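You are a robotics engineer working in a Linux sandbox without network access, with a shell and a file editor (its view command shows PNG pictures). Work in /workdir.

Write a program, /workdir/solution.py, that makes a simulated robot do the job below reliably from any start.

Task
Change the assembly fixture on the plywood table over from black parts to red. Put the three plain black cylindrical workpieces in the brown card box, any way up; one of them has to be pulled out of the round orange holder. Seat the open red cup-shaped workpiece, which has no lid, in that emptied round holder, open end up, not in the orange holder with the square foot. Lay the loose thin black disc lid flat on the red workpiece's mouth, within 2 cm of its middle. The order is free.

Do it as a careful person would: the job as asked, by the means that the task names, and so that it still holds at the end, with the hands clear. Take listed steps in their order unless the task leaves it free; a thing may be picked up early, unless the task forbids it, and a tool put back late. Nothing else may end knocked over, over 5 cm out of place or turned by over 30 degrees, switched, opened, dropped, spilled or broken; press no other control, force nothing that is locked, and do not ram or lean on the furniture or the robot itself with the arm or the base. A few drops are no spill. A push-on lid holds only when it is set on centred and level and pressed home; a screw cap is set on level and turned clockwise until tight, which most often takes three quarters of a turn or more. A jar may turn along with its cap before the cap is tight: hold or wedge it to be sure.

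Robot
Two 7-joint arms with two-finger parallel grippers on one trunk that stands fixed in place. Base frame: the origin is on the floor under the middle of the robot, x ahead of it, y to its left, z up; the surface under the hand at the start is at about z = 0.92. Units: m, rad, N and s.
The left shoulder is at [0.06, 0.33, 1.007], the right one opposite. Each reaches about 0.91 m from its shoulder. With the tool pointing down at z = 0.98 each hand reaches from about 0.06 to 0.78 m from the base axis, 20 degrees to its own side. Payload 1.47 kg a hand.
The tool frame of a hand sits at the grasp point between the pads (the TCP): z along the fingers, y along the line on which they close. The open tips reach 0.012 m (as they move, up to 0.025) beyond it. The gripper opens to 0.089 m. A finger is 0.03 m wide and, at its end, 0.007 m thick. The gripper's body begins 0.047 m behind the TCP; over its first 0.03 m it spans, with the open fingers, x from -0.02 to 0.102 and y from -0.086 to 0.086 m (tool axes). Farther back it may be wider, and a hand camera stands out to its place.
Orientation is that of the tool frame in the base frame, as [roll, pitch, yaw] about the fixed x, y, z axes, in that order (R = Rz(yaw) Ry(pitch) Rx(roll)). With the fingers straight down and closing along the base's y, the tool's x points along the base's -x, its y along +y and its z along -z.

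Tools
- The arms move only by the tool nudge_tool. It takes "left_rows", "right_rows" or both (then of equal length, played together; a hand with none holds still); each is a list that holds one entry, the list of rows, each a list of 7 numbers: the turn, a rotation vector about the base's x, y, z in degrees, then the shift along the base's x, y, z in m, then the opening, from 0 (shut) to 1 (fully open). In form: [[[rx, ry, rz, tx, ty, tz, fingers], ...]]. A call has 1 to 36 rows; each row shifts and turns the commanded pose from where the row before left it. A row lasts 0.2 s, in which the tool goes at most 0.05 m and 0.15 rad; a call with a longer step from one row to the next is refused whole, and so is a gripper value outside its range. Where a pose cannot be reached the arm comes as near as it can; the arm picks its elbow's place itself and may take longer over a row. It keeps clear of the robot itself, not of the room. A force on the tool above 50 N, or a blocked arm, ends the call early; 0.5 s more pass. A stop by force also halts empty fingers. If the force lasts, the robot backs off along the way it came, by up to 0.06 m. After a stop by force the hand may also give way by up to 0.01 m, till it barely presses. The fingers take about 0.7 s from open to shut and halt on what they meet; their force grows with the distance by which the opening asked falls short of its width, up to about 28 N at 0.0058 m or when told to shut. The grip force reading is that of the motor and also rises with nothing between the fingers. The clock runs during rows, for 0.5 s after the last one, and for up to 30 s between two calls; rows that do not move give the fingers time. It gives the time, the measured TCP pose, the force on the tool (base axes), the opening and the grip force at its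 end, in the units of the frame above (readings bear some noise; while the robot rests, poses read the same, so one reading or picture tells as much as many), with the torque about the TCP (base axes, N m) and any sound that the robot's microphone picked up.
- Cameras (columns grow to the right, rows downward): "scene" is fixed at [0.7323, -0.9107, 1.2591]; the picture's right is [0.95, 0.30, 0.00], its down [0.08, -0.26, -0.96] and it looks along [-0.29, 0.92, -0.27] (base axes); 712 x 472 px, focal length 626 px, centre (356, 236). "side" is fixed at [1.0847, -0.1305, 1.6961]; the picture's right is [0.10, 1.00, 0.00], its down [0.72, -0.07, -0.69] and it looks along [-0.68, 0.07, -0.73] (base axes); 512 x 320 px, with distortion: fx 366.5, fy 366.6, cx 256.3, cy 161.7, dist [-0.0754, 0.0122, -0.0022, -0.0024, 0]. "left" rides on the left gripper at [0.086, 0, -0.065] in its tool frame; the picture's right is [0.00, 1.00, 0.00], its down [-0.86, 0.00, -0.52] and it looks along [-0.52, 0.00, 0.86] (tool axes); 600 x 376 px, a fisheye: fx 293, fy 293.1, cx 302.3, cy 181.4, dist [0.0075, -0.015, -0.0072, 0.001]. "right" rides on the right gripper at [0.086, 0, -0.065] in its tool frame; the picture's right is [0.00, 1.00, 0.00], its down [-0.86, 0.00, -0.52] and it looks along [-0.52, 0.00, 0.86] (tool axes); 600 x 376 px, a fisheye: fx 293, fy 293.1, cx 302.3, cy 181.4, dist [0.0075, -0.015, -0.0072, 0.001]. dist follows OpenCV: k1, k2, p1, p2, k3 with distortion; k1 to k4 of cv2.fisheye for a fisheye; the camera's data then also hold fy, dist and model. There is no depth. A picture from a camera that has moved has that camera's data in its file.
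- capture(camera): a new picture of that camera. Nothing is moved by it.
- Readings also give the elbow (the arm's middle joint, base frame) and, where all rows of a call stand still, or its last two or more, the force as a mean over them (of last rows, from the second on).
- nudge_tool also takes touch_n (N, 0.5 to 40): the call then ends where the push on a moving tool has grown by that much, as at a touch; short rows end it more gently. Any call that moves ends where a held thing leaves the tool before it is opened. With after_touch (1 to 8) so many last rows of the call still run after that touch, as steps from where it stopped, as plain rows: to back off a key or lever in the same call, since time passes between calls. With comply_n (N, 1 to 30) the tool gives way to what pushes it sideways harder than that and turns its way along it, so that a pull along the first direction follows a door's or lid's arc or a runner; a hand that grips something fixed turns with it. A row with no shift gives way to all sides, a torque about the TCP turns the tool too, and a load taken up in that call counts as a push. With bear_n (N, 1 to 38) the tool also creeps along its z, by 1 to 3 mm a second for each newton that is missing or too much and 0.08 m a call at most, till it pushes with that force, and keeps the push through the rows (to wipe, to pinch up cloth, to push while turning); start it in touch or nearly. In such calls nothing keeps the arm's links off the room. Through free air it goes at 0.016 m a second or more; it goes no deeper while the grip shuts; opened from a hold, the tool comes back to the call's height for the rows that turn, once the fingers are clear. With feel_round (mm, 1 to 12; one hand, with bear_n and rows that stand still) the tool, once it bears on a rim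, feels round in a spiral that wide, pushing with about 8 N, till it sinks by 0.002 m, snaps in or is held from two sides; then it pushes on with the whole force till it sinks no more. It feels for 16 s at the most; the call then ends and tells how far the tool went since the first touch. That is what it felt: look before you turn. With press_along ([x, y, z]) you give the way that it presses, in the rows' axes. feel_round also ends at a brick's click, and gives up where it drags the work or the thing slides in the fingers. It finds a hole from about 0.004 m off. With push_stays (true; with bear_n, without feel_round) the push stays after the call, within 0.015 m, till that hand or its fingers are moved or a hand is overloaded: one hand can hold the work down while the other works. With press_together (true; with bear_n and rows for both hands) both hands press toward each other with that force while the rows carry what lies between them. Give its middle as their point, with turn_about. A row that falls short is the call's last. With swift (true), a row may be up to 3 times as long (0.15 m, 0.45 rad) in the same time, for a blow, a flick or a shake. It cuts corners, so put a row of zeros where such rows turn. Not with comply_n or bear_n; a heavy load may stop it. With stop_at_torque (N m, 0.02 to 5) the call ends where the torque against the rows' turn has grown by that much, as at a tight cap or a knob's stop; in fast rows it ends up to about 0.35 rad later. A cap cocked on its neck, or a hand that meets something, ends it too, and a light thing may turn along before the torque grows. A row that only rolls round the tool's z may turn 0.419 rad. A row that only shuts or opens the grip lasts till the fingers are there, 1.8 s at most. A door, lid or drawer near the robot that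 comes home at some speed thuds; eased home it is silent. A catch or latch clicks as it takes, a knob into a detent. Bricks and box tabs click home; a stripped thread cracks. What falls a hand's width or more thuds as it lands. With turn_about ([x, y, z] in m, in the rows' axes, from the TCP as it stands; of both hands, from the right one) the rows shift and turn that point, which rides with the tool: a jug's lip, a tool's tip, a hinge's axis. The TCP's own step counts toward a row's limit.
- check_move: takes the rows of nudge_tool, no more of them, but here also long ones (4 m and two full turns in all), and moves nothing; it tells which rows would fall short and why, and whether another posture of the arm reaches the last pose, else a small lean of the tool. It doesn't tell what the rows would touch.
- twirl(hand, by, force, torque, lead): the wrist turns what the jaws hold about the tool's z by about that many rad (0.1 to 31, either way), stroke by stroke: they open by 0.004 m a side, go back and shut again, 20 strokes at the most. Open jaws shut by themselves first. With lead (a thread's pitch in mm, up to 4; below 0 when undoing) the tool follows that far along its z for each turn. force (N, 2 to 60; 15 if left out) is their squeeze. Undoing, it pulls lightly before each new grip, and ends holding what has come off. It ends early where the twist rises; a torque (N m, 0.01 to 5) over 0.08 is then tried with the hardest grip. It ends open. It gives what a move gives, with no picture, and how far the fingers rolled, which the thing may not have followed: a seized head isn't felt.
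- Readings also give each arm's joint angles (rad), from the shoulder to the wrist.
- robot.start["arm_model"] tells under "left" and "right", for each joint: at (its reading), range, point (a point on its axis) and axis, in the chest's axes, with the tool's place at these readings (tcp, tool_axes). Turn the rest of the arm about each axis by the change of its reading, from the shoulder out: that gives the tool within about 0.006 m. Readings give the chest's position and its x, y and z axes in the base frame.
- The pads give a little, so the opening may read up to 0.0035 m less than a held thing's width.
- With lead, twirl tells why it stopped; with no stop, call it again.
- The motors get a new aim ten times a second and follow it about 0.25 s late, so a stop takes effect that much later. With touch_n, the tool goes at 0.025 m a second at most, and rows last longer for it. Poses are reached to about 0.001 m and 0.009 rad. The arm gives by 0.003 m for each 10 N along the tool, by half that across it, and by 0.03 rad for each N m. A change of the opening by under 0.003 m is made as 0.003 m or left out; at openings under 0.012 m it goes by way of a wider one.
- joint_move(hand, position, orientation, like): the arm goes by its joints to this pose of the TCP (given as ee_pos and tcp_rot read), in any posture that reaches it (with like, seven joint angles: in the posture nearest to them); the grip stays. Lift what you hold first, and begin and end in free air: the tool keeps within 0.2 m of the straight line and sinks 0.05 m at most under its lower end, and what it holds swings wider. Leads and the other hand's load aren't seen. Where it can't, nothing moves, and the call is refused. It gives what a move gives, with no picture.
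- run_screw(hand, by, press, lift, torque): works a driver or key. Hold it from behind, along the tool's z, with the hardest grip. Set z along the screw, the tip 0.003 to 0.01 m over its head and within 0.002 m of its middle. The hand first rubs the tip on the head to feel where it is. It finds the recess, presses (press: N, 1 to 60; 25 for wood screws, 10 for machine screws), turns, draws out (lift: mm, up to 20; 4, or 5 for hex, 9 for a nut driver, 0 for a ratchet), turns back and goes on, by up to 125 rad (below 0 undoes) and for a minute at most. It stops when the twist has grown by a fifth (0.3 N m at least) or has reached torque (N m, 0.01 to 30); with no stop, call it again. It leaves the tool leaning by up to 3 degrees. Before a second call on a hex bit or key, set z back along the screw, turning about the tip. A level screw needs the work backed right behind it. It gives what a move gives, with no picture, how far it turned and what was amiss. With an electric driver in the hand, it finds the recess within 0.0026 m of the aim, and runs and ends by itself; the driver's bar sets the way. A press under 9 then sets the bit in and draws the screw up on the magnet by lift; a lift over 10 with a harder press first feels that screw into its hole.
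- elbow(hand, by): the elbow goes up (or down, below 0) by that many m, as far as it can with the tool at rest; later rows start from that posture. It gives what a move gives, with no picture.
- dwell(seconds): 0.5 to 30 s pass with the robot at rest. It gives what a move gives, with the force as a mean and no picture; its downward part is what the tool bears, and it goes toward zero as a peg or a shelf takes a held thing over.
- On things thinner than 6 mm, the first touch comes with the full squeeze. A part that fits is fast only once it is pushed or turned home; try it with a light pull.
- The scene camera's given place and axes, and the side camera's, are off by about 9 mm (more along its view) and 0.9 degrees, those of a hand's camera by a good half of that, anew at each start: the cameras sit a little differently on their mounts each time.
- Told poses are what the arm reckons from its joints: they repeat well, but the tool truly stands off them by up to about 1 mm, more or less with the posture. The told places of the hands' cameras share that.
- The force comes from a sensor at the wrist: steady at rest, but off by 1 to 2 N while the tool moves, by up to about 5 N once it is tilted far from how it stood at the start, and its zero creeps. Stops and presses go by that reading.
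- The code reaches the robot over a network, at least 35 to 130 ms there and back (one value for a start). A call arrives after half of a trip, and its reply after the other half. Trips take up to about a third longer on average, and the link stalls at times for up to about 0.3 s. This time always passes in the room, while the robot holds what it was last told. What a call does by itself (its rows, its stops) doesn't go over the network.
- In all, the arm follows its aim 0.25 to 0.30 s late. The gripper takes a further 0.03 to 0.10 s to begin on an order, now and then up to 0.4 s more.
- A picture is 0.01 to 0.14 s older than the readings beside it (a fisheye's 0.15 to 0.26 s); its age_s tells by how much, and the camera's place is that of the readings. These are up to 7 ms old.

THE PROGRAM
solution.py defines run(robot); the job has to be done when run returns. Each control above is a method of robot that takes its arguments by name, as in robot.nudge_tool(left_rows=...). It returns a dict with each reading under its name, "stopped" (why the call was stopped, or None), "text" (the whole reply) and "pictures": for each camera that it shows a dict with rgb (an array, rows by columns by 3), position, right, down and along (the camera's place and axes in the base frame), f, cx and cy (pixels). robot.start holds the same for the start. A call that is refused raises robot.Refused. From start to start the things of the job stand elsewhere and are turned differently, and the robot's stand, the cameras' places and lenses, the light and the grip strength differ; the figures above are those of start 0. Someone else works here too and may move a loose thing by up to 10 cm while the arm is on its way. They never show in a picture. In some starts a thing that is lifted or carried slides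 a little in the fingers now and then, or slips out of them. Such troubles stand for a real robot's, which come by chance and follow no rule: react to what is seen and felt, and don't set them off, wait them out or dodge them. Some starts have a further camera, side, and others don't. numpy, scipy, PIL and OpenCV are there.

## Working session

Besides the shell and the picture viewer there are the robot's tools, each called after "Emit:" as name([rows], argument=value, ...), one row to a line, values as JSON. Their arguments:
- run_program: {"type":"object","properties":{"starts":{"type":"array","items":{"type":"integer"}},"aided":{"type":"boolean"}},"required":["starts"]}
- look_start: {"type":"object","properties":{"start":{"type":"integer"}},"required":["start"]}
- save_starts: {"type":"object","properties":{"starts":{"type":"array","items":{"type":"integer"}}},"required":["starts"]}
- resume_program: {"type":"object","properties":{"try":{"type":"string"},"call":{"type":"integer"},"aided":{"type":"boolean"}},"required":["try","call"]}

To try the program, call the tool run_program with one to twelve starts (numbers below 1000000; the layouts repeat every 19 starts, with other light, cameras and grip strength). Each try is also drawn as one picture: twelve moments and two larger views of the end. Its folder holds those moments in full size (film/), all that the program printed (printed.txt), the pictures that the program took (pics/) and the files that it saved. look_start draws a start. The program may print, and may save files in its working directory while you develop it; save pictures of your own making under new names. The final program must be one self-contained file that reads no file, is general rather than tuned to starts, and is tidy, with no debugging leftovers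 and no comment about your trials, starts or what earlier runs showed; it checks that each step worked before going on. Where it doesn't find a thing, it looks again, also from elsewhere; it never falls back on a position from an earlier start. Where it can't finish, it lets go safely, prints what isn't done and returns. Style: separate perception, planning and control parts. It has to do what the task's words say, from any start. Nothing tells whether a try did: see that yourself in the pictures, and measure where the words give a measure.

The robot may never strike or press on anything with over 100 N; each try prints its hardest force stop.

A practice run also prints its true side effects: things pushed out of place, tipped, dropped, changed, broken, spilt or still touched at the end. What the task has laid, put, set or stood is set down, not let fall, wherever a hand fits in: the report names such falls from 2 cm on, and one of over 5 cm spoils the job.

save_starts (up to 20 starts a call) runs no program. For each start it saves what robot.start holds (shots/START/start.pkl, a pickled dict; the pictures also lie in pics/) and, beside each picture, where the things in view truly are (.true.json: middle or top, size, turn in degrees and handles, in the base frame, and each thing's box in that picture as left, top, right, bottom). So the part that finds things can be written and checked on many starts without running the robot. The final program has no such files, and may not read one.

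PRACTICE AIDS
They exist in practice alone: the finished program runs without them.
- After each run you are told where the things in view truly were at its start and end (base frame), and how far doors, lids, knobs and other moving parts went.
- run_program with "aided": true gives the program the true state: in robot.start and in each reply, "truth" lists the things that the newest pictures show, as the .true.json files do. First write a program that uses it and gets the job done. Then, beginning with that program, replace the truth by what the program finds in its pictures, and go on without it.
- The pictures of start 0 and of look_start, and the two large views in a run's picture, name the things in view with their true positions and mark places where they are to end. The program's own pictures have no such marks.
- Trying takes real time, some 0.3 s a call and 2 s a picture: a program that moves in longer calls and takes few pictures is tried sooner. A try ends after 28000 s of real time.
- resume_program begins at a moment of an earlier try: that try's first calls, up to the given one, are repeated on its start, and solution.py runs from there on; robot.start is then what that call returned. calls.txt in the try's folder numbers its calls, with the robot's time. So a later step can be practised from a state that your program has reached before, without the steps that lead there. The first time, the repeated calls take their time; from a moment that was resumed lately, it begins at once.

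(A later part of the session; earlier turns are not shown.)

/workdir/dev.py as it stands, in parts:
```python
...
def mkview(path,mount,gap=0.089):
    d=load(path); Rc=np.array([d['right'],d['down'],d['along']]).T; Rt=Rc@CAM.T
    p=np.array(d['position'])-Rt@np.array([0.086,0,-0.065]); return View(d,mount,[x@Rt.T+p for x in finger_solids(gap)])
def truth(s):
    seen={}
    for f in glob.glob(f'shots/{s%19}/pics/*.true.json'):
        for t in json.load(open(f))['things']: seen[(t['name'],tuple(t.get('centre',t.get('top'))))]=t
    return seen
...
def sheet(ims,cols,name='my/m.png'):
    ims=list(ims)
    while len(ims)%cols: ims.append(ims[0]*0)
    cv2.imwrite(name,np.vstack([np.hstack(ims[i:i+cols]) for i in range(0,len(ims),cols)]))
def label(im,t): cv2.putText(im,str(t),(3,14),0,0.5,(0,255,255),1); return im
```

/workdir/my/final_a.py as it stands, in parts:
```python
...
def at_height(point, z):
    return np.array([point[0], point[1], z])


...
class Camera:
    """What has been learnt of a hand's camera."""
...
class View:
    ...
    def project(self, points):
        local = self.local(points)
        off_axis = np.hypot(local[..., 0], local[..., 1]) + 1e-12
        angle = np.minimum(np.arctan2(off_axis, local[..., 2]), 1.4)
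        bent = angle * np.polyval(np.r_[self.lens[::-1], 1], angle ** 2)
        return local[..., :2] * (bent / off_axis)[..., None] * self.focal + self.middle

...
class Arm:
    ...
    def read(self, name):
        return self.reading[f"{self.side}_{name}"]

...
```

Emit:
run_program(starts=[40,41,42,43,44,45,46,47,48,49,50,51])

```text
start 40: the program ran to its end; ended at 506 s after 318 calls; force stops 0; side effects: none; picture: runs/021_start40/film.png
truly, at the start (base frame, m): workpiece middle [0.423, 0.196, 0.933], turned 0.0 degrees; card box top [0.595, -0.312, 0.922], turned 21.0 degrees; workpiece middle [0.449, 0.16, 0.933], turned 50.0 degrees; workpiece middle [0.695, -0.168, 0.944], turned 0.0 degrees; workpiece middle [0.635, 0.241, 0.932], turned -36.0 degrees; round holder top [0.695, -0.168, 0.932], turned 0.0 degrees; workpiece lid middle [0.582, -0.146, 0.953], turned 140.0 degrees; steep ramp block middle [0.472, -0.069, 0.944], turned -52.0 degrees; shallow ramp block middle [0.581, -0.15, 0.942], turned 140.0 degrees; card box middle [0.595, -0.312, 0.95], turned 21.0 degrees; fixture board middle [0.619, -0.076, 0.923], turned 0.0 degrees; round holder middle [0.695, -0.168, 0.949], turned 4.0 degrees
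truly, at the end (base frame, m): workpiece middle [0.591, -0.288, 0.936], turned 5.0 degrees; card box top [0.595, -0.312, 0.922], turned 21.0 degrees; workpiece middle [0.565, -0.324, 0.936], turned 31.0 degrees; workpiece middle [0.609, -0.329, 0.936], turned 24.0 degrees; workpiece middle [0.695, -0.166, 0.944], turned -40.0 degrees; round holder top [0.695, -0.166, 0.932], turned 2.0 degrees; workpiece lid middle [0.695, -0.166, 0.959], turned -90.0 degrees; card box middle [0.595, -0.312, 0.95], turned 21.0 degrees; shallow ramp block middle [0.58, -0.15, 0.942], turned 140.0 degrees; teach pendant raise button middle [0.815, 0.363, 0.967], slid to -0.0 (shut 0.0, open 0.003); teach pendant power button middle [0.811, 0.323, 0.967], slid to -0.0 (shut 0.0, open 0.003); teach pendant stop button middle [0.805, 0.271, 0.981], slid to 0.0 (shut 0.0, open 0.008); round holder middle [0.695, -0.166, 0.949], turned 6.0 degrees; teach pendant lower button middle [0.799, 0.219, 0.967], slid to -0.0 (shut 0.0, open 0.003); steep ramp block middle [0.472, -0.069, 0.944], turned -52.0 degrees
truly, parts that move: teach pendant raise button slides from 0 (shut) to 3 (open) mm: -0 at the start, -0 to -0 on the way, -0 at the end; teach pendant power button slides from 0 (shut) to 3 (open) mm: -0 at the start, -0 to -0 on the way, -0 at the end; teach pendant stop button slides from 0 (shut) to 8 (open) mm: 0 at the start, 0 to 0 on the way, 0 at the end; teach pendant lower button slides from 0 (shut) to 3 (open) mm: -0 at the start, -0 to -0 on the way, -0 at the end
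Setback: the black workpiece is not where it was.
Setback: the black workpiece slipped out of the fingers.
Done.

start 41: the program ran to its end; ended at 308 s after 194 calls; force stops 0; side effects: none; picture: runs/021_start41/film.png
truly, at the start (base frame, m): workpiece middle [0.423, 0.196, 0.933], turned 0.0 degrees; card box top [0.595, -0.312, 0.922], turned 21.0 degrees; workpiece middle [0.449, 0.16, 0.933], turned 50.0 degrees; workpiece middle [0.695, -0.168, 0.944], turned 0.0 degrees; workpiece middle [0.721, 0.273, 0.932], turned 146.0 degrees; round holder top [0.695, -0.168, 0.932], turned 0.0 degrees; workpiece lid middle [0.582, -0.146, 0.953], turned 140.0 degrees; steep ramp block middle [0.472, -0.069, 0.944], turned -52.0 degrees; shallow ramp block middle [0.581, -0.15, 0.942], turned 140.0 degrees; card box middle [0.595, -0.312, 0.95], turned 21.0 degrees; fixture board middle [0.619, -0.076, 0.923], turned 0.0 degrees
truly, at the end (base frame, m): workpiece middle [0.564, -0.324, 0.936], turned 3.0 degrees; card box top [0.595, -0.312, 0.922], turned 21.0 degrees; workpiece middle [0.592, -0.291, 0.936], turned 42.0 degrees; workpiece middle [0.608, -0.329, 0.936], turned 23.0 degrees; workpiece middle [0.696, -0.165, 0.944], turned 147.0 degrees; round holder top [0.695, -0.165, 0.932], turned 0.0 degrees; workpiece lid middle [0.696, -0.165, 0.959], turned -94.0 degrees; card box middle [0.595, -0.312, 0.95], turned 21.0 degrees; shallow ramp block middle [0.58, -0.15, 0.942], turned 140.0 degrees; teach pendant raise button middle [0.815, 0.363, 0.967], slid to -0.0 (shut 0.0, open 0.003); teach pendant power button middle [0.811, 0.323, 0.967], slid to -0.0 (shut 0.0, open 0.003); teach pendant stop button middle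 [0.805, 0.271, 0.981], slid to 0.0 (shut 0.0, open 0.008); round holder middle [0.695, -0.165, 0.949], turned 4.0 degrees; teach pendant lower button middle [0.799, 0.219, 0.967], slid to -0.0 (shut 0.0, open 0.003); steep ramp block middle [0.472, -0.069, 0.944], turned -52.0 degrees
truly, parts that move: teach pendant raise button slides from 0 (shut) to 3 (open) mm: -0 at the start, -0 to -0 on the way, -0 at the end; teach pendant power button slides from 0 (shut) to 3 (open) mm: -0 at the start, -0 to -0 on the way, -0 at the end; teach pendant stop button slides from 0 (shut) to 8 (open) mm: 0 at the start, 0 to 0 on the way, 0 at the end; teach pendant lower button slides from 0 (shut) to 3 (open) mm: -0 at the start, -0 to -0 on the way, -0 at the end
Done.

start 42: the program ran to its end; ended at 373 s after 239 calls; force stops 0; side effects: none; picture: runs/021_start42/film.png
truly, at the start (base frame, m): workpiece middle [0.423, 0.146, 0.933], turned 0.0 degrees; card box top [0.595, -0.362, 0.922], turned 21.0 degrees; workpiece middle [0.449, 0.11, 0.933], turned 50.0 degrees; workpiece middle [0.695, -0.218, 0.944], turned 0.0 degrees; workpiece middle [0.475, 0.235, 0.932], turned -160.0 degrees; round holder top [0.695, -0.218, 0.932], turned 0.0 degrees; workpiece lid middle [0.582, -0.196, 0.953], turned 140.0 degrees; steep ramp block middle [0.472, -0.119, 0.944], turned -52.0 degrees; fixture board middle [0.619, -0.126, 0.923], turned 0.0 degrees; shallow ramp block middle [0.581, -0.2, 0.942], turned 140.0 degrees; card box middle [0.595, -0.362, 0.95], turned 21.0 degrees; lid magazine middle [0.767, -0.1, 0.978], turned 3.0 degrees; teach pendant lower button middle [0.799, 0.169, 0.967], slid to -0.0 (shut 0.0, open 0.003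)
truly, at the end (base frame, m): workpiece middle [0.565, -0.375, 0.936], turned 3.0 degrees; card box top [0.595, -0.362, 0.922], turned 21.0 degrees; workpiece middle [0.592, -0.34, 0.936], turned 23.0 degrees; workpiece middle [0.61, -0.379, 0.936], turned 24.0 degrees; workpiece middle [0.696, -0.217, 0.944], turned -157.0 degrees; round holder top [0.695, -0.218, 0.932], turned -2.0 degrees; workpiece lid middle [0.696, -0.217, 0.959], turned -92.0 degrees; card box middle [0.595, -0.362, 0.95], turned 21.0 degrees; shallow ramp block middle [0.581, -0.2, 0.942], turned 140.0 degrees; round holder middle [0.695, -0.218, 0.949], turned 2.0 degrees; steep ramp block middle [0.472, -0.119, 0.944], turned -52.0 degrees; fixture board middle [0.619, -0.126, 0.923], turned 0.0 degrees; teach pendant stop button middle [0.805, 0.221, 0.981], slid to 0.0 (shut 0.0, open 0.008)
truly, parts that move: teach pendant lower button slides from 0 (shut) to 3 (open) mm: -0 at the start, -0 to -0 on the way, -0 at the end; teach pendant stop button slides from 0 (shut) to 8 (open) mm: 0 at the start, 0 to 0 on the way, 0 at the end; teach pendant raise button slides from 0 (shut) to 3 (open) mm: -0 at the start, -0 to -0 on the way, -0 at the end; teach pendant power button slides from 0 (shut) to 3 (open) mm: -0 at the start, -0 to -0 on the way, -0 at the end
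Setback: the black workpiece is not where it was.
Done.

start 43: the program ran to its end; ended at 297 s after 194 calls; force stops 0; side effects: none; picture: runs/021_start43/film.png
truly, at the start (base frame, m): workpiece middle [0.423, 0.196, 0.933], turned 0.0 degrees; card box top [0.595, -0.312, 0.922], turned 21.0 degrees; workpiece middle [0.449, 0.16, 0.933], turned 50.0 degrees; workpiece middle [0.695, -0.168, 0.944], turned 0.0 degrees; workpiece middle [0.719, 0.311, 0.932], turned 11.0 degrees; round holder top [0.695, -0.168, 0.932], turned 0.0 degrees; workpiece lid middle [0.582, -0.146, 0.953], turned 140.0 degrees; steep ramp block middle [0.472, -0.069, 0.944], turned -52.0 degrees; shallow ramp block middle [0.581, -0.15, 0.942], turned 140.0 degrees; card box middle [0.595, -0.312, 0.95], turned 21.0 degrees; fixture board middle [0.619, -0.076, 0.923], turned 0.0 degrees; round holder middle [0.695, -0.168, 0.949], turned 4.0 degrees
truly, at the end (base frame, m): workpiece middle [0.564, -0.324, 0.936], turned -19.0 degrees; card box top [0.595, -0.312, 0.922], turned 21.0 degrees; workpiece middle [0.592, -0.289, 0.936], turned 49.0 degrees; workpiece middle [0.609, -0.328, 0.936], turned 24.0 degrees; workpiece middle [0.696, -0.171, 0.944], turned 9.0 degrees; round holder top [0.695, -0.171, 0.932], turned 1.0 degrees; workpiece lid middle [0.696, -0.171, 0.959], turned -94.0 degrees; card box middle [0.595, -0.312, 0.95], turned 21.0 degrees; shallow ramp block middle [0.58, -0.15, 0.942], turned 140.0 degrees; teach pendant raise button middle [0.815, 0.363, 0.967], slid to -0.0 (shut 0.0, open 0.003); teach pendant power button middle [0.811, 0.323, 0.967], slid to -0.0 (shut 0.0, open 0.003); teach pendant stop button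 middle [0.805, 0.271, 0.981], slid to 0.0 (shut 0.0, open 0.008); round holder middle [0.695, -0.171, 0.949], turned 5.0 degrees; teach pendant lower button middle [0.799, 0.219, 0.967], slid to -0.0 (shut 0.0, open 0.003); steep ramp block middle [0.472, -0.069, 0.944], turned -52.0 degrees
truly, parts that move: teach pendant raise button slides from 0 (shut) to 3 (open) mm: -0 at the start, -0 to -0 on the way, -0 at the end; teach pendant power button slides from 0 (shut) to 3 (open) mm: -0 at the start, -0 to -0 on the way, -0 at the end; teach pendant stop button slides from 0 (shut) to 8 (open) mm: 0 at the start, 0 to 0 on the way, 0 at the end; teach pendant lower button slides from 0 (shut) to 3 (open) mm: -0 at the start, -0 to -0 on the way, -0 at the end
Done.

start 44: the program ran to its end; ended at 309 s after 195 calls; force stops 0; side effects: none; picture: runs/021_start44/film.png
truly, at the start (base frame, m): workpiece middle [0.423, 0.196, 0.933], turned 0.0 degrees; card box top [0.595, -0.312, 0.922], turned 21.0 degrees; workpiece middle [0.449, 0.16, 0.933], turned 50.0 degrees; workpiece middle [0.695, -0.168, 0.944], turned 0.0 degrees; workpiece middle [0.542, 0.2, 0.932], turned 35.0 degrees; round holder top [0.695, -0.168, 0.932], turned 0.0 degrees; workpiece lid middle [0.582, -0.146, 0.953], turned 140.0 degrees; steep ramp block middle [0.472, -0.069, 0.944], turned -52.0 degrees; shallow ramp block middle [0.581, -0.15, 0.942], turned 140.0 degrees; card box middle [0.595, -0.312, 0.95], turned 21.0 degrees; fixture board middle [0.619, -0.076, 0.923], turned 0.0 degrees
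truly, at the end (base frame, m): workpiece middle [0.592, -0.29, 0.936], turned 5.0 degrees; card box top [0.595, -0.312, 0.922], turned 21.0 degrees; workpiece middle [0.565, -0.324, 0.936], turned 50.0 degrees; workpiece middle [0.609, -0.329, 0.936], turned 24.0 degrees; workpiece middle [0.696, -0.166, 0.944], turned 40.0 degrees; round holder top [0.696, -0.167, 0.932], turned 1.0 degrees; workpiece lid middle [0.696, -0.166, 0.959], turned -101.0 degrees; card box middle [0.595, -0.312, 0.95], turned 21.0 degrees; shallow ramp block middle [0.58, -0.15, 0.942], turned 140.0 degrees; round holder middle [0.696, -0.167, 0.949], turned 5.0 degrees; teach pendant lower button middle [0.799, 0.219, 0.967], slid to -0.0 (shut 0.0, open 0.003); steep ramp block middle [0.472, -0.069, 0.944], turned -52.0 degrees
truly, parts that move: teach pendant stop button slides from 0 (shut) to 8 (open) mm: 0 at the start, 0 to 0 on the way, 0 at the end; teach pendant lower button slides from 0 (shut) to 3 (open) mm: -0 at the start, -0 to -0 on the way, -0 at the end; teach pendant power button slides from 0 (shut) to 3 (open) mm: -0 at the start, -0 to -0 on the way, -0 at the end; teach pendant raise button slides from 0 (shut) to 3 (open) mm: -0 at the start, -0 to -0 on the way, -0 at the end
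Done.

start 45: the program ran to its end; ended at 302 s after 196 calls; force stops 0; side effects: none; picture: runs/021_start45/film.png
truly, at the start (base frame, m): workpiece middle [0.423, 0.196, 0.933], turned 0.0 degrees; card box top [0.595, -0.312, 0.922], turned 21.0 degrees; workpiece middle [0.449, 0.16, 0.933], turned 50.0 degrees; workpiece middle [0.695, -0.168, 0.944], turned 0.0 degrees; workpiece middle [0.726, 0.224, 0.932], turned 95.0 degrees; round holder top [0.695, -0.168, 0.932], turned 0.0 degrees; workpiece lid middle [0.582, -0.146, 0.953], turned 140.0 degrees; steep ramp block middle [0.472, -0.069, 0.944], turned -52.0 degrees; shallow ramp block middle [0.581, -0.15, 0.942], turned 140.0 degrees; fixture board middle [0.619, -0.076, 0.923], turned 0.0 degrees; card box middle [0.595, -0.312, 0.95], turned 21.0 degrees
truly, at the end (base frame, m): workpiece middle [0.591, -0.291, 0.936], turned -4.0 degrees; card box top [0.595, -0.312, 0.922], turned 21.0 degrees; workpiece middle [0.565, -0.324, 0.936], turned 55.0 degrees; workpiece middle [0.61, -0.33, 0.936], turned 23.0 degrees; workpiece middle [0.695, -0.169, 0.944], turned 96.0 degrees; round holder top [0.695, -0.169, 0.932], turned 0.0 degrees; workpiece lid middle [0.695, -0.169, 0.959], turned -92.0 degrees; card box middle [0.595, -0.312, 0.95], turned 21.0 degrees; shallow ramp block middle [0.58, -0.15, 0.942], turned 140.0 degrees; teach pendant raise button middle [0.815, 0.363, 0.967], slid to -0.0 (shut 0.0, open 0.003); teach pendant power button middle [0.811, 0.323, 0.967], slid to -0.0 (shut 0.0, open 0.003); teach pendant stop button middle [0.805, 0.271, 0.981], slid to 0.0 (shut 0.0, open 0.008); round holder middle [0.695, -0.169, 0.949], turned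 4.0 degrees; teach pendant lower button middle [0.799, 0.219, 0.967], slid to -0.0 (shut 0.0, open 0.003); steep ramp block middle [0.472, -0.069, 0.944], turned -52.0 degrees
truly, parts that move: teach pendant raise button slides from 0 (shut) to 3 (open) mm: -0 at the start, -0 to -0 on the way, -0 at the end; teach pendant power button slides from 0 (shut) to 3 (open) mm: -0 at the start, -0 to -0 on the way, -0 at the end; teach pendant stop button slides from 0 (shut) to 8 (open) mm: 0 at the start, 0 to 0 on the way, 0 at the end; teach pendant lower button slides from 0 (shut) to 3 (open) mm: -0 at the start, -0 to -0 on the way, -0 at the end
Done.

start 46: the program ran to its end; ended at 323 s after 198 calls; force stops 0; side effects: none; picture: runs/021_start46/film.png
truly, at the start (base frame, m): workpiece middle [0.423, 0.196, 0.933], turned 0.0 degrees; card box top [0.595, -0.312, 0.922], turned 21.0 degrees; workpiece middle [0.449, 0.16, 0.933], turned 50.0 degrees; workpiece middle [0.695, -0.168, 0.944], turned 0.0 degrees; workpiece middle [0.524, 0.331, 0.932], turned -70.0 degrees; round holder top [0.695, -0.168, 0.932], turned 0.0 degrees; workpiece lid middle [0.582, -0.146, 0.953], turned 140.0 degrees; steep ramp block middle [0.472, -0.069, 0.944], turned -52.0 degrees; shallow ramp block middle [0.581, -0.15, 0.942], turned 140.0 degrees; card box middle [0.595, -0.312, 0.95], turned 21.0 degrees; fixture board middle [0.619, -0.076, 0.923], turned 0.0 degrees; round holder middle [0.695, -0.168, 0.949], turned 4.0 degrees
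truly, at the end (base frame, m): workpiece middle [0.593, -0.29, 0.936], turned 4.0 degrees; card box top [0.595, -0.312, 0.922], turned 21.0 degrees; workpiece middle [0.564, -0.324, 0.936], turned 50.0 degrees; workpiece middle [0.609, -0.329, 0.936], turned 24.0 degrees; workpiece middle [0.695, -0.166, 0.944], turned -68.0 degrees; round holder top [0.695, -0.166, 0.932], turned -1.0 degrees; workpiece lid middle [0.695, -0.165, 0.959], turned -93.0 degrees; card box middle [0.595, -0.312, 0.95], turned 21.0 degrees; shallow ramp block middle [0.58, -0.15, 0.942], turned 140.0 degrees; round holder middle [0.695, -0.166, 0.949], turned 3.0 degrees; steep ramp block middle [0.472, -0.069, 0.944], turned -52.0 degrees
truly, parts that move: teach pendant stop button slides from 0 (shut) to 8 (open) mm: 0 at the start, 0 to 0 on the way, 0 at the end; teach pendant power button slides from 0 (shut) to 3 (open) mm: -0 at the start, -0 to -0 on the way, -0 at the end; teach pendant raise button slides from 0 (shut) to 3 (open) mm: -0 at the start, -0 to -0 on the way, -0 at the end; teach pendant lower button slides from 0 (shut) to 3 (open) mm: -0 at the start, -0 to -0 on the way, -0 at the end
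Done.

start 47: the program ran to its end; ended at 510 s after 319 calls; force stops 0; side effects: none; picture: runs/021_start47/film.png
truly, at the start (base frame, m): workpiece middle [0.423, 0.196, 0.933], turned 0.0 degrees; card box top [0.595, -0.312, 0.922], turned 21.0 degrees; workpiece middle [0.449, 0.16, 0.933], turned 50.0 degrees; workpiece middle [0.695, -0.168, 0.944], turned 0.0 degrees; workpiece middle [0.656, 0.196, 0.932], turned -33.0 degrees; round holder top [0.695, -0.168, 0.932], turned 0.0 degrees; workpiece lid middle [0.582, -0.146, 0.953], turned 140.0 degrees; steep ramp block middle [0.472, -0.069, 0.944], turned -52.0 degrees; fixture board middle [0.619, -0.076, 0.923], turned 0.0 degrees; shallow ramp block middle [0.581, -0.15, 0.942], turned 140.0 degrees; card box middle [0.595, -0.312, 0.95], turned 21.0 degrees
truly, at the end (base frame, m): workpiece middle [0.591, -0.289, 0.936], turned -9.0 degrees; card box top [0.595, -0.312, 0.922], turned 21.0 degrees; workpiece middle [0.564, -0.324, 0.936], turned 26.0 degrees; workpiece middle [0.609, -0.329, 0.936], turned 32.0 degrees; workpiece middle [0.695, -0.164, 0.944], turned -32.0 degrees; round holder top [0.695, -0.165, 0.932], turned 0.0 degrees; workpiece lid middle [0.695, -0.164, 0.959], turned -87.0 degrees; card box middle [0.595, -0.312, 0.95], turned 21.0 degrees; shallow ramp block middle [0.581, -0.15, 0.942], turned 140.0 degrees; teach pendant stop button middle [0.805, 0.271, 0.981], slid to 0.0 (shut 0.0, open 0.008); round holder middle [0.695, -0.165, 0.949], turned 4.0 degrees; teach pendant lower button middle [0.799, 0.219, 0.967], slid to -0.0 (shut 0.0, open 0.003); steep ramp block middle [0.472, -0.069, 0.944], turned -52.0 degrees
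truly, parts that move: teach pendant stop button slides from 0 (shut) to 8 (open) mm: 0 at the start, 0 to 0 on the way, 0 at the end; teach pendant lower button slides from 0 (shut) to 3 (open) mm: -0 at the start, -0 to -0 on the way, -0 at the end; teach pendant power button slides from 0 (shut) to 3 (open) mm: -0 at the start, -0 to -0 on the way, -0 at the end; teach pendant raise button slides from 0 (shut) to 3 (open) mm: -0 at the start, -0 to -0 on the way, -0 at the end
Setback: the black workpiece is not where it was.
Setback: the black workpiece slipped out of the fingers.
Done.

start 48: the program ran to its end; ended at 314 s after 194 calls; force stops 0; side effects: none; picture: runs/021_start48/film.png
truly, at the start (base frame, m): workpiece middle [0.423, 0.196, 0.933], turned 0.0 degrees; card box top [0.595, -0.312, 0.922], turned 21.0 degrees; workpiece middle [0.449, 0.16, 0.933], turned 50.0 degrees; workpiece middle [0.695, -0.168, 0.944], turned 0.0 degrees; workpiece middle [0.681, 0.301, 0.932], turned 32.0 degrees; round holder top [0.695, -0.168, 0.932], turned 0.0 degrees; workpiece lid middle [0.582, -0.146, 0.953], turned 140.0 degrees; steep ramp block middle [0.472, -0.069, 0.944], turned -52.0 degrees; shallow ramp block middle [0.581, -0.15, 0.942], turned 140.0 degrees; card box middle [0.595, -0.312, 0.95], turned 21.0 degrees; fixture board middle [0.619, -0.076, 0.923], turned 0.0 degrees; round holder middle [0.695, -0.168, 0.949], turned 4.0 degrees
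truly, at the end (base frame, m): workpiece middle [0.59, -0.288, 0.936], turned 3.0 degrees; card box top [0.595, -0.312, 0.922], turned 21.0 degrees; workpiece middle [0.564, -0.323, 0.936], turned 50.0 degrees; workpiece middle [0.609, -0.328, 0.936], turned 24.0 degrees; workpiece middle [0.694, -0.167, 0.944], turned 32.0 degrees; round holder top [0.694, -0.167, 0.932], turned 1.0 degrees; workpiece lid middle [0.694, -0.167, 0.959], turned -91.0 degrees; card box middle [0.595, -0.312, 0.95], turned 21.0 degrees; shallow ramp block middle [0.581, -0.15, 0.942], turned 140.0 degrees; teach pendant raise button middle [0.815, 0.363, 0.967], slid to -0.0 (shut 0.0, open 0.003); teach pendant power button middle [0.811, 0.323, 0.967], slid to -0.0 (shut 0.0, open 0.003); teach pendant stop button middle [0.805, 0.271, 0.981], slid to 0.0 (shut 0.0, open 0.008); round holder middle [0.694, -0.167, 0.949], turned 5.0 degrees; teach pendant lower button middle [0.799, 0.219, 0.967], slid to -0.0 (shut 0.0, open 0.003); steep ramp block middle [0.472, -0.069, 0.944], turned -52.0 degrees
truly, parts that move: teach pendant raise button slides from 0 (shut) to 3 (open) mm: -0 at the start, -0 to -0 on the way, -0 at the end; teach pendant power button slides from 0 (shut) to 3 (open) mm: -0 at the start, -0 to -0 on the way, -0 at the end; teach pendant stop button slides from 0 (shut) to 8 (open) mm: 0 at the start, 0 to 0 on the way, 0 at the end; teach pendant lower button slides from 0 (shut) to 3 (open) mm: -0 at the start, -0 to -0 on the way, -0 at the end
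Done.

start 49: the program ran to its end; ended at 294 s after 196 calls; force stops 0; side effects: none; picture: runs/021_start49/film.png
truly, at the start (base frame, m): workpiece middle [0.423, 0.146, 0.933], turned 0.0 degrees; card box top [0.595, -0.362, 0.922], turned 21.0 degrees; workpiece middle [0.449, 0.11, 0.933], turned 50.0 degrees; workpiece middle [0.695, -0.218, 0.944], turned 0.0 degrees; workpiece middle [0.601, 0.316, 0.932], turned -125.0 degrees; round holder top [0.695, -0.218, 0.932], turned 0.0 degrees; workpiece lid middle [0.582, -0.196, 0.953], turned 140.0 degrees; steep ramp block middle [0.472, -0.119, 0.944], turned -52.0 degrees; shallow ramp block middle [0.581, -0.2, 0.942], turned 140.0 degrees; fixture board middle [0.619, -0.126, 0.923], turned 0.0 degrees; card box middle [0.595, -0.362, 0.95], turned 21.0 degrees; round holder middle [0.695, -0.218, 0.949], turned 4.0 degrees
truly, at the end (base frame, m): workpiece middle [0.591, -0.338, 0.936], turned -1.0 degrees; card box top [0.595, -0.362, 0.922], turned 21.0 degrees; workpiece middle [0.564, -0.374, 0.936], turned 53.0 degrees; workpiece middle [0.608, -0.378, 0.936], turned 23.0 degrees; workpiece middle [0.695, -0.217, 0.944], turned -127.0 degrees; round holder top [0.695, -0.217, 0.932], turned 0.0 degrees; workpiece lid middle [0.695, -0.216, 0.959], turned -93.0 degrees; card box middle [0.595, -0.362, 0.95], turned 21.0 degrees; shallow ramp block middle [0.581, -0.2, 0.942], turned 140.0 degrees; round holder middle [0.695, -0.217, 0.949], turned 4.0 degrees; steep ramp block middle [0.472, -0.119, 0.944], turned -52.0 degrees; teach pendant raise button middle [0.815, 0.313, 0.967], slid to -0.0 (shut 0.0, open 0.003); teach pendant power button middle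 [0.811, 0.273, 0.967], slid to -0.0 (shut 0.0, open 0.003); fixture board middle [0.619, -0.126, 0.923], turned 0.0 degrees; teach pendant stop button middle [0.805, 0.221, 0.981], slid to 0.0 (shut 0.0, open 0.008)
truly, parts that move: teach pendant raise button slides from 0 (shut) to 3 (open) mm: -0 at the start, -0 to -0 on the way, -0 at the end; teach pendant power button slides from 0 (shut) to 3 (open) mm: -0 at the start, -0 to -0 on the way, -0 at the end; teach pendant stop button slides from 0 (shut) to 8 (open) mm: 0 at the start, 0 to 0 on the way, 0 at the end; teach pendant lower button slides from 0 (shut) to 3 (open) mm: -0 at the start, -0 to -0 on the way, -0 at the end
Done.

start 50: the program ran to its end; ended at 304 s after 196 calls; force stops 0; side effects: none; picture: runs/021_start50/film.png
truly, at the start (base frame, m): workpiece middle [0.423, 0.196, 0.933], turned 0.0 degrees; card box top [0.595, -0.312, 0.922], turned 21.0 degrees; workpiece middle [0.449, 0.16, 0.933], turned 50.0 degrees; workpiece middle [0.695, -0.168, 0.944], turned 0.0 degrees; workpiece middle [0.686, 0.343, 0.932], turned 4.0 degrees; round holder top [0.695, -0.168, 0.932], turned 0.0 degrees; workpiece lid middle [0.582, -0.146, 0.953], turned 140.0 degrees; steep ramp block middle [0.472, -0.069, 0.944], turned -52.0 degrees; shallow ramp block middle [0.581, -0.15, 0.942], turned 140.0 degrees; fixture board middle [0.619, -0.076, 0.923], turned 0.0 degrees; card box middle [0.595, -0.312, 0.95], turned 21.0 degrees; round holder middle [0.695, -0.168, 0.949], turned 4.0 degrees
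truly, at the end (base frame, m): workpiece middle [0.592, -0.289, 0.936], turned 3.0 degrees; card box top [0.595, -0.312, 0.922], turned 21.0 degrees; workpiece middle [0.564, -0.323, 0.936], turned 50.0 degrees; workpiece middle [0.608, -0.329, 0.936], turned 22.0 degrees; workpiece middle [0.695, -0.169, 0.944], turned 7.0 degrees; round holder top [0.695, -0.169, 0.932], turned 1.0 degrees; workpiece lid middle [0.695, -0.169, 0.959], turned -95.0 degrees; card box middle [0.595, -0.312, 0.95], turned 21.0 degrees; shallow ramp block middle [0.581, -0.15, 0.942], turned 140.0 degrees; teach pendant raise button middle [0.815, 0.363, 0.967], slid to -0.0 (shut 0.0, open 0.003); teach pendant power button middle [0.811, 0.323, 0.967], slid to -0.0 (shut 0.0, open 0.003); teach pendant stop button middle [0.805, 0.271, 0.981], slid to 0.0 (shut 0.0, open 0.008); round holder middle [0.695, -0.169, 0.949], turned 5.0 degrees; teach pendant lower button middle [0.799, 0.219, 0.967], slid to -0.0 (shut 0.0, open 0.003); steep ramp block middle [0.472, -0.069, 0.944], turned -52.0 degrees
truly, parts that move: teach pendant raise button slides from 0 (shut) to 3 (open) mm: -0 at the start, -0 to -0 on the way, -0 at the end; teach pendant power button slides from 0 (shut) to 3 (open) mm: -0 at the start, -0 to -0 on the way, -0 at the end; teach pendant stop button slides from 0 (shut) to 8 (open) mm: 0 at the start, 0 to 0 on the way, 0 at the end; teach pendant lower button slides from 0 (shut) to 3 (open) mm: -0 at the start, -0 to -0 on the way, -0 at the end
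Done.

start 51: the program ran to its end; ended at 325 s after 194 calls; force stops 0; side effects: none; picture: runs/021_start51/film.png
truly, at the start (base frame, m): workpiece middle [0.373, 0.196, 0.933], turned 0.0 degrees; card box top [0.545, -0.312, 0.922], turned 21.0 degrees; workpiece middle [0.399, 0.16, 0.933], turned 50.0 degrees; workpiece middle [0.645, -0.168, 0.944], turned 0.0 degrees; workpiece middle [0.65, 0.196, 0.932], turned 34.0 degrees; round holder top [0.645, -0.168, 0.932], turned 0.0 degrees; workpiece lid middle [0.532, -0.146, 0.953], turned 140.0 degrees; steep ramp block middle [0.422, -0.069, 0.944], turned -52.0 degrees; shallow ramp block middle [0.531, -0.15, 0.942], turned 140.0 degrees; card box middle [0.545, -0.312, 0.95], turned 21.0 degrees; fixture board middle [0.569, -0.076, 0.923], turned 0.0 degrees; round holder middle [0.645, -0.168, 0.949], turned 4.0 degrees; lid magazine middle [0.717, -0.05, 0.978], turned 3.0 degrees
truly, at the end (base frame, m): workpiece middle [0.515, -0.324, 0.936], turned -15.0 degrees; card box top [0.545, -0.312, 0.922], turned 21.0 degrees; workpiece middle [0.543, -0.29, 0.936], turned 31.0 degrees; workpiece middle [0.559, -0.329, 0.936], turned 25.0 degrees; workpiece middle [0.645, -0.165, 0.944], turned 34.0 degrees; round holder top [0.645, -0.165, 0.932], turned -1.0 degrees; workpiece lid middle [0.645, -0.165, 0.959], turned -91.0 degrees; card box middle [0.545, -0.312, 0.95], turned 21.0 degrees; teach pendant power button middle [0.761, 0.323, 0.967], slid to -0.0 (shut 0.0, open 0.003); shallow ramp block middle [0.531, -0.15, 0.942], turned 140.0 degrees; teach pendant stop button middle [0.755, 0.271, 0.981], slid to 0.0 (shut 0.0, open 0.008); round holder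 middle [0.645, -0.165, 0.949], turned 3.0 degrees; teach pendant lower button middle [0.749, 0.219, 0.967], slid to -0.0 (shut 0.0, open 0.003)
truly, parts that move: teach pendant raise button slides from 0 (shut) to 3 (open) mm: -0 at the start, -0 to -0 on the way, -0 at the end; teach pendant power button slides from 0 (shut) to 3 (open) mm: -0 at the start, -0 to -0 on the way, -0 at the end; teach pendant stop button slides from 0 (shut) to 8 (open) mm: 0 at the start, 0 to 0 on the way, 0 at the end; teach pendant lower button slides from 0 (shut) to 3 (open) mm: -0 at the start, -0 to -0 on the way, -0 at the end
Done.
```

View /workdir/runs/021_start47/film.png

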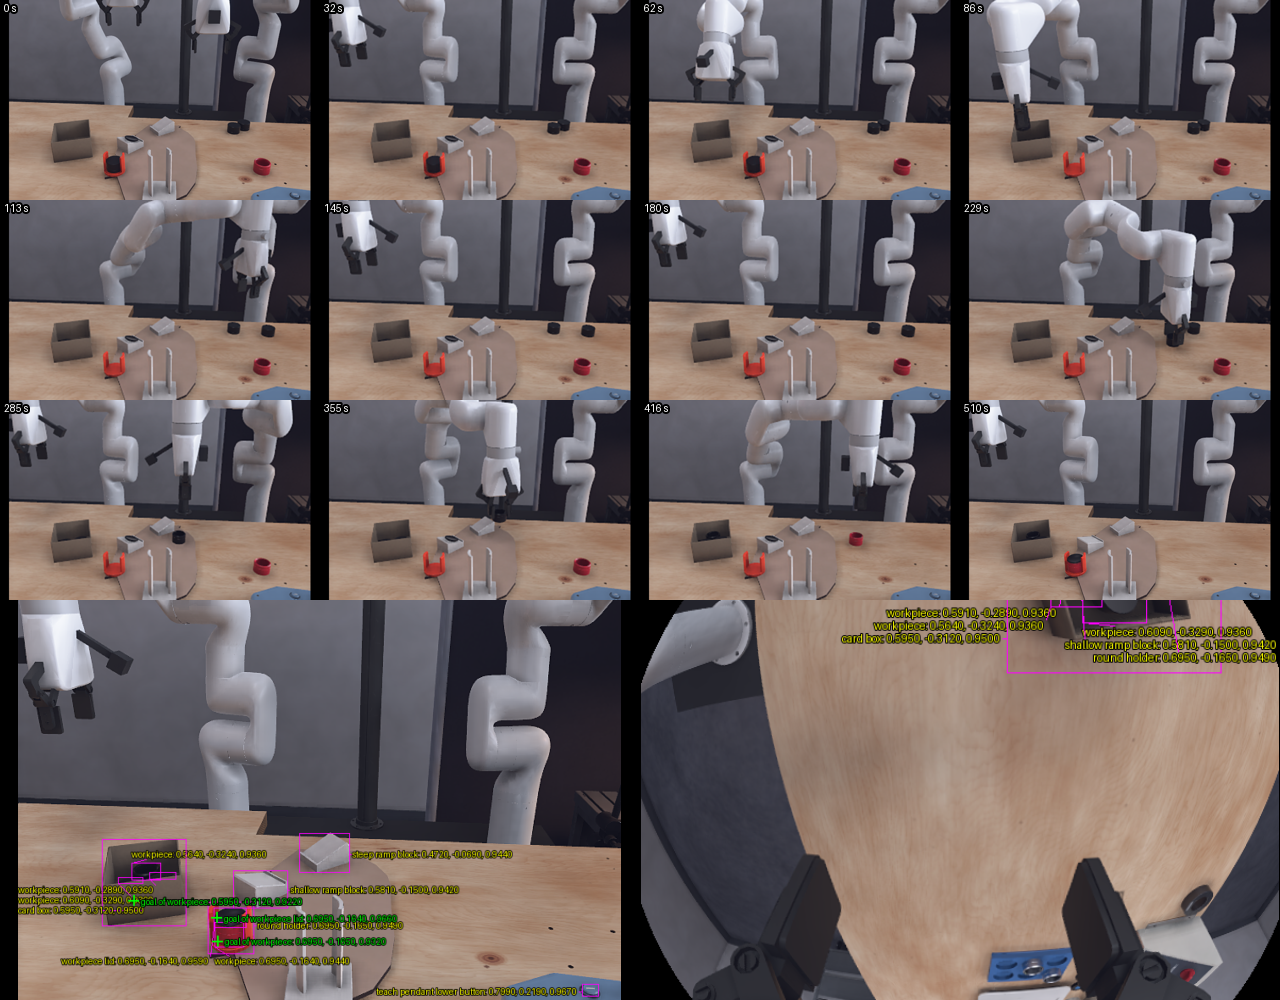

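```bash
cd /workdir && cat > t47.py <<'EOF'
# for each try: the holder just before the lid is fetched and at the end, and the box at the end
exec(open('dev.py').read())
import sys
ims=[]
for run in sorted(glob.glob('runs/'+sys.argv[1])):
    s=int(run.split('start')[1])%19
    tr={k[0]:np.array(k[1]) for k in truth(s)}
    h=at_height(tr['round holder'],0.95); b=at_height(tr['card box'],0.945)
    files=sorted(glob.glob(run+'/pics/*_right.png'))
    def crop(f,c,r):
        v=mkview(f,Camera()); x,y=v.project(c).astype(int)
        im=cv2.copyMakeBorder(cv2.imread(f),r,r,r,r,0)[y:y+2*r,x:x+2*r]
        return cv2.resize(np.clip(im*1.4,0,255).astype(np.uint8),(130,130),interpolation=cv2.INTER_CUBIC)
    ims+=[label(crop(files[-12],h,45),run[-2:]),crop(files[-2],h,45),crop(files[-1],b,110)]
sheet(ims,9)
EOF
python3 t47.py '021*'
```

```text
(no output)
```

View /workdir/my/m.png

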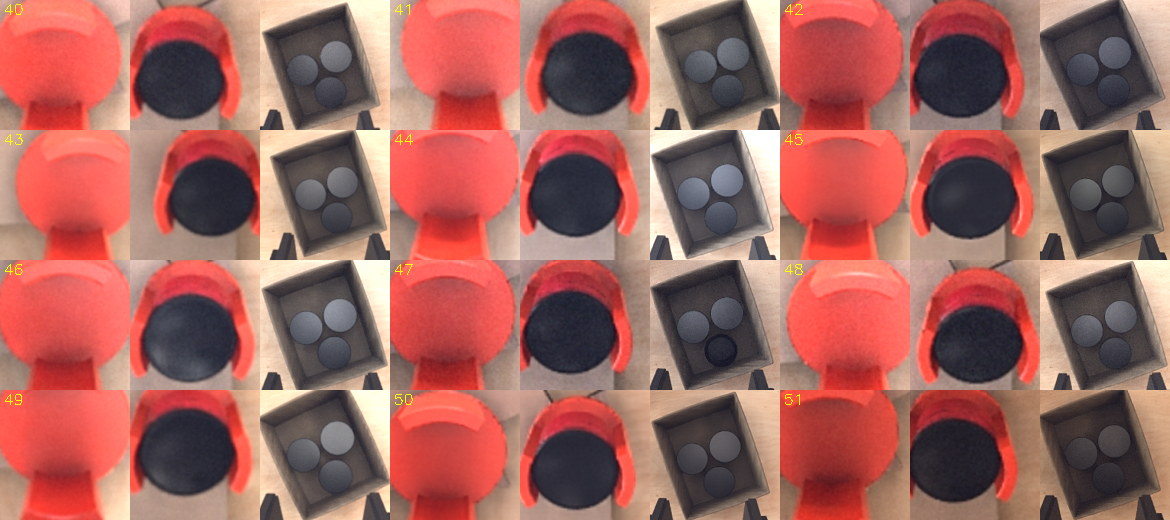

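```bash
cd /workdir && sed -i 's/files\[-12\]/files[-10]/' t47.py && python3 t47.py '021*' && cmp solution.py my/final_a.py && echo same
```

```text
same
```

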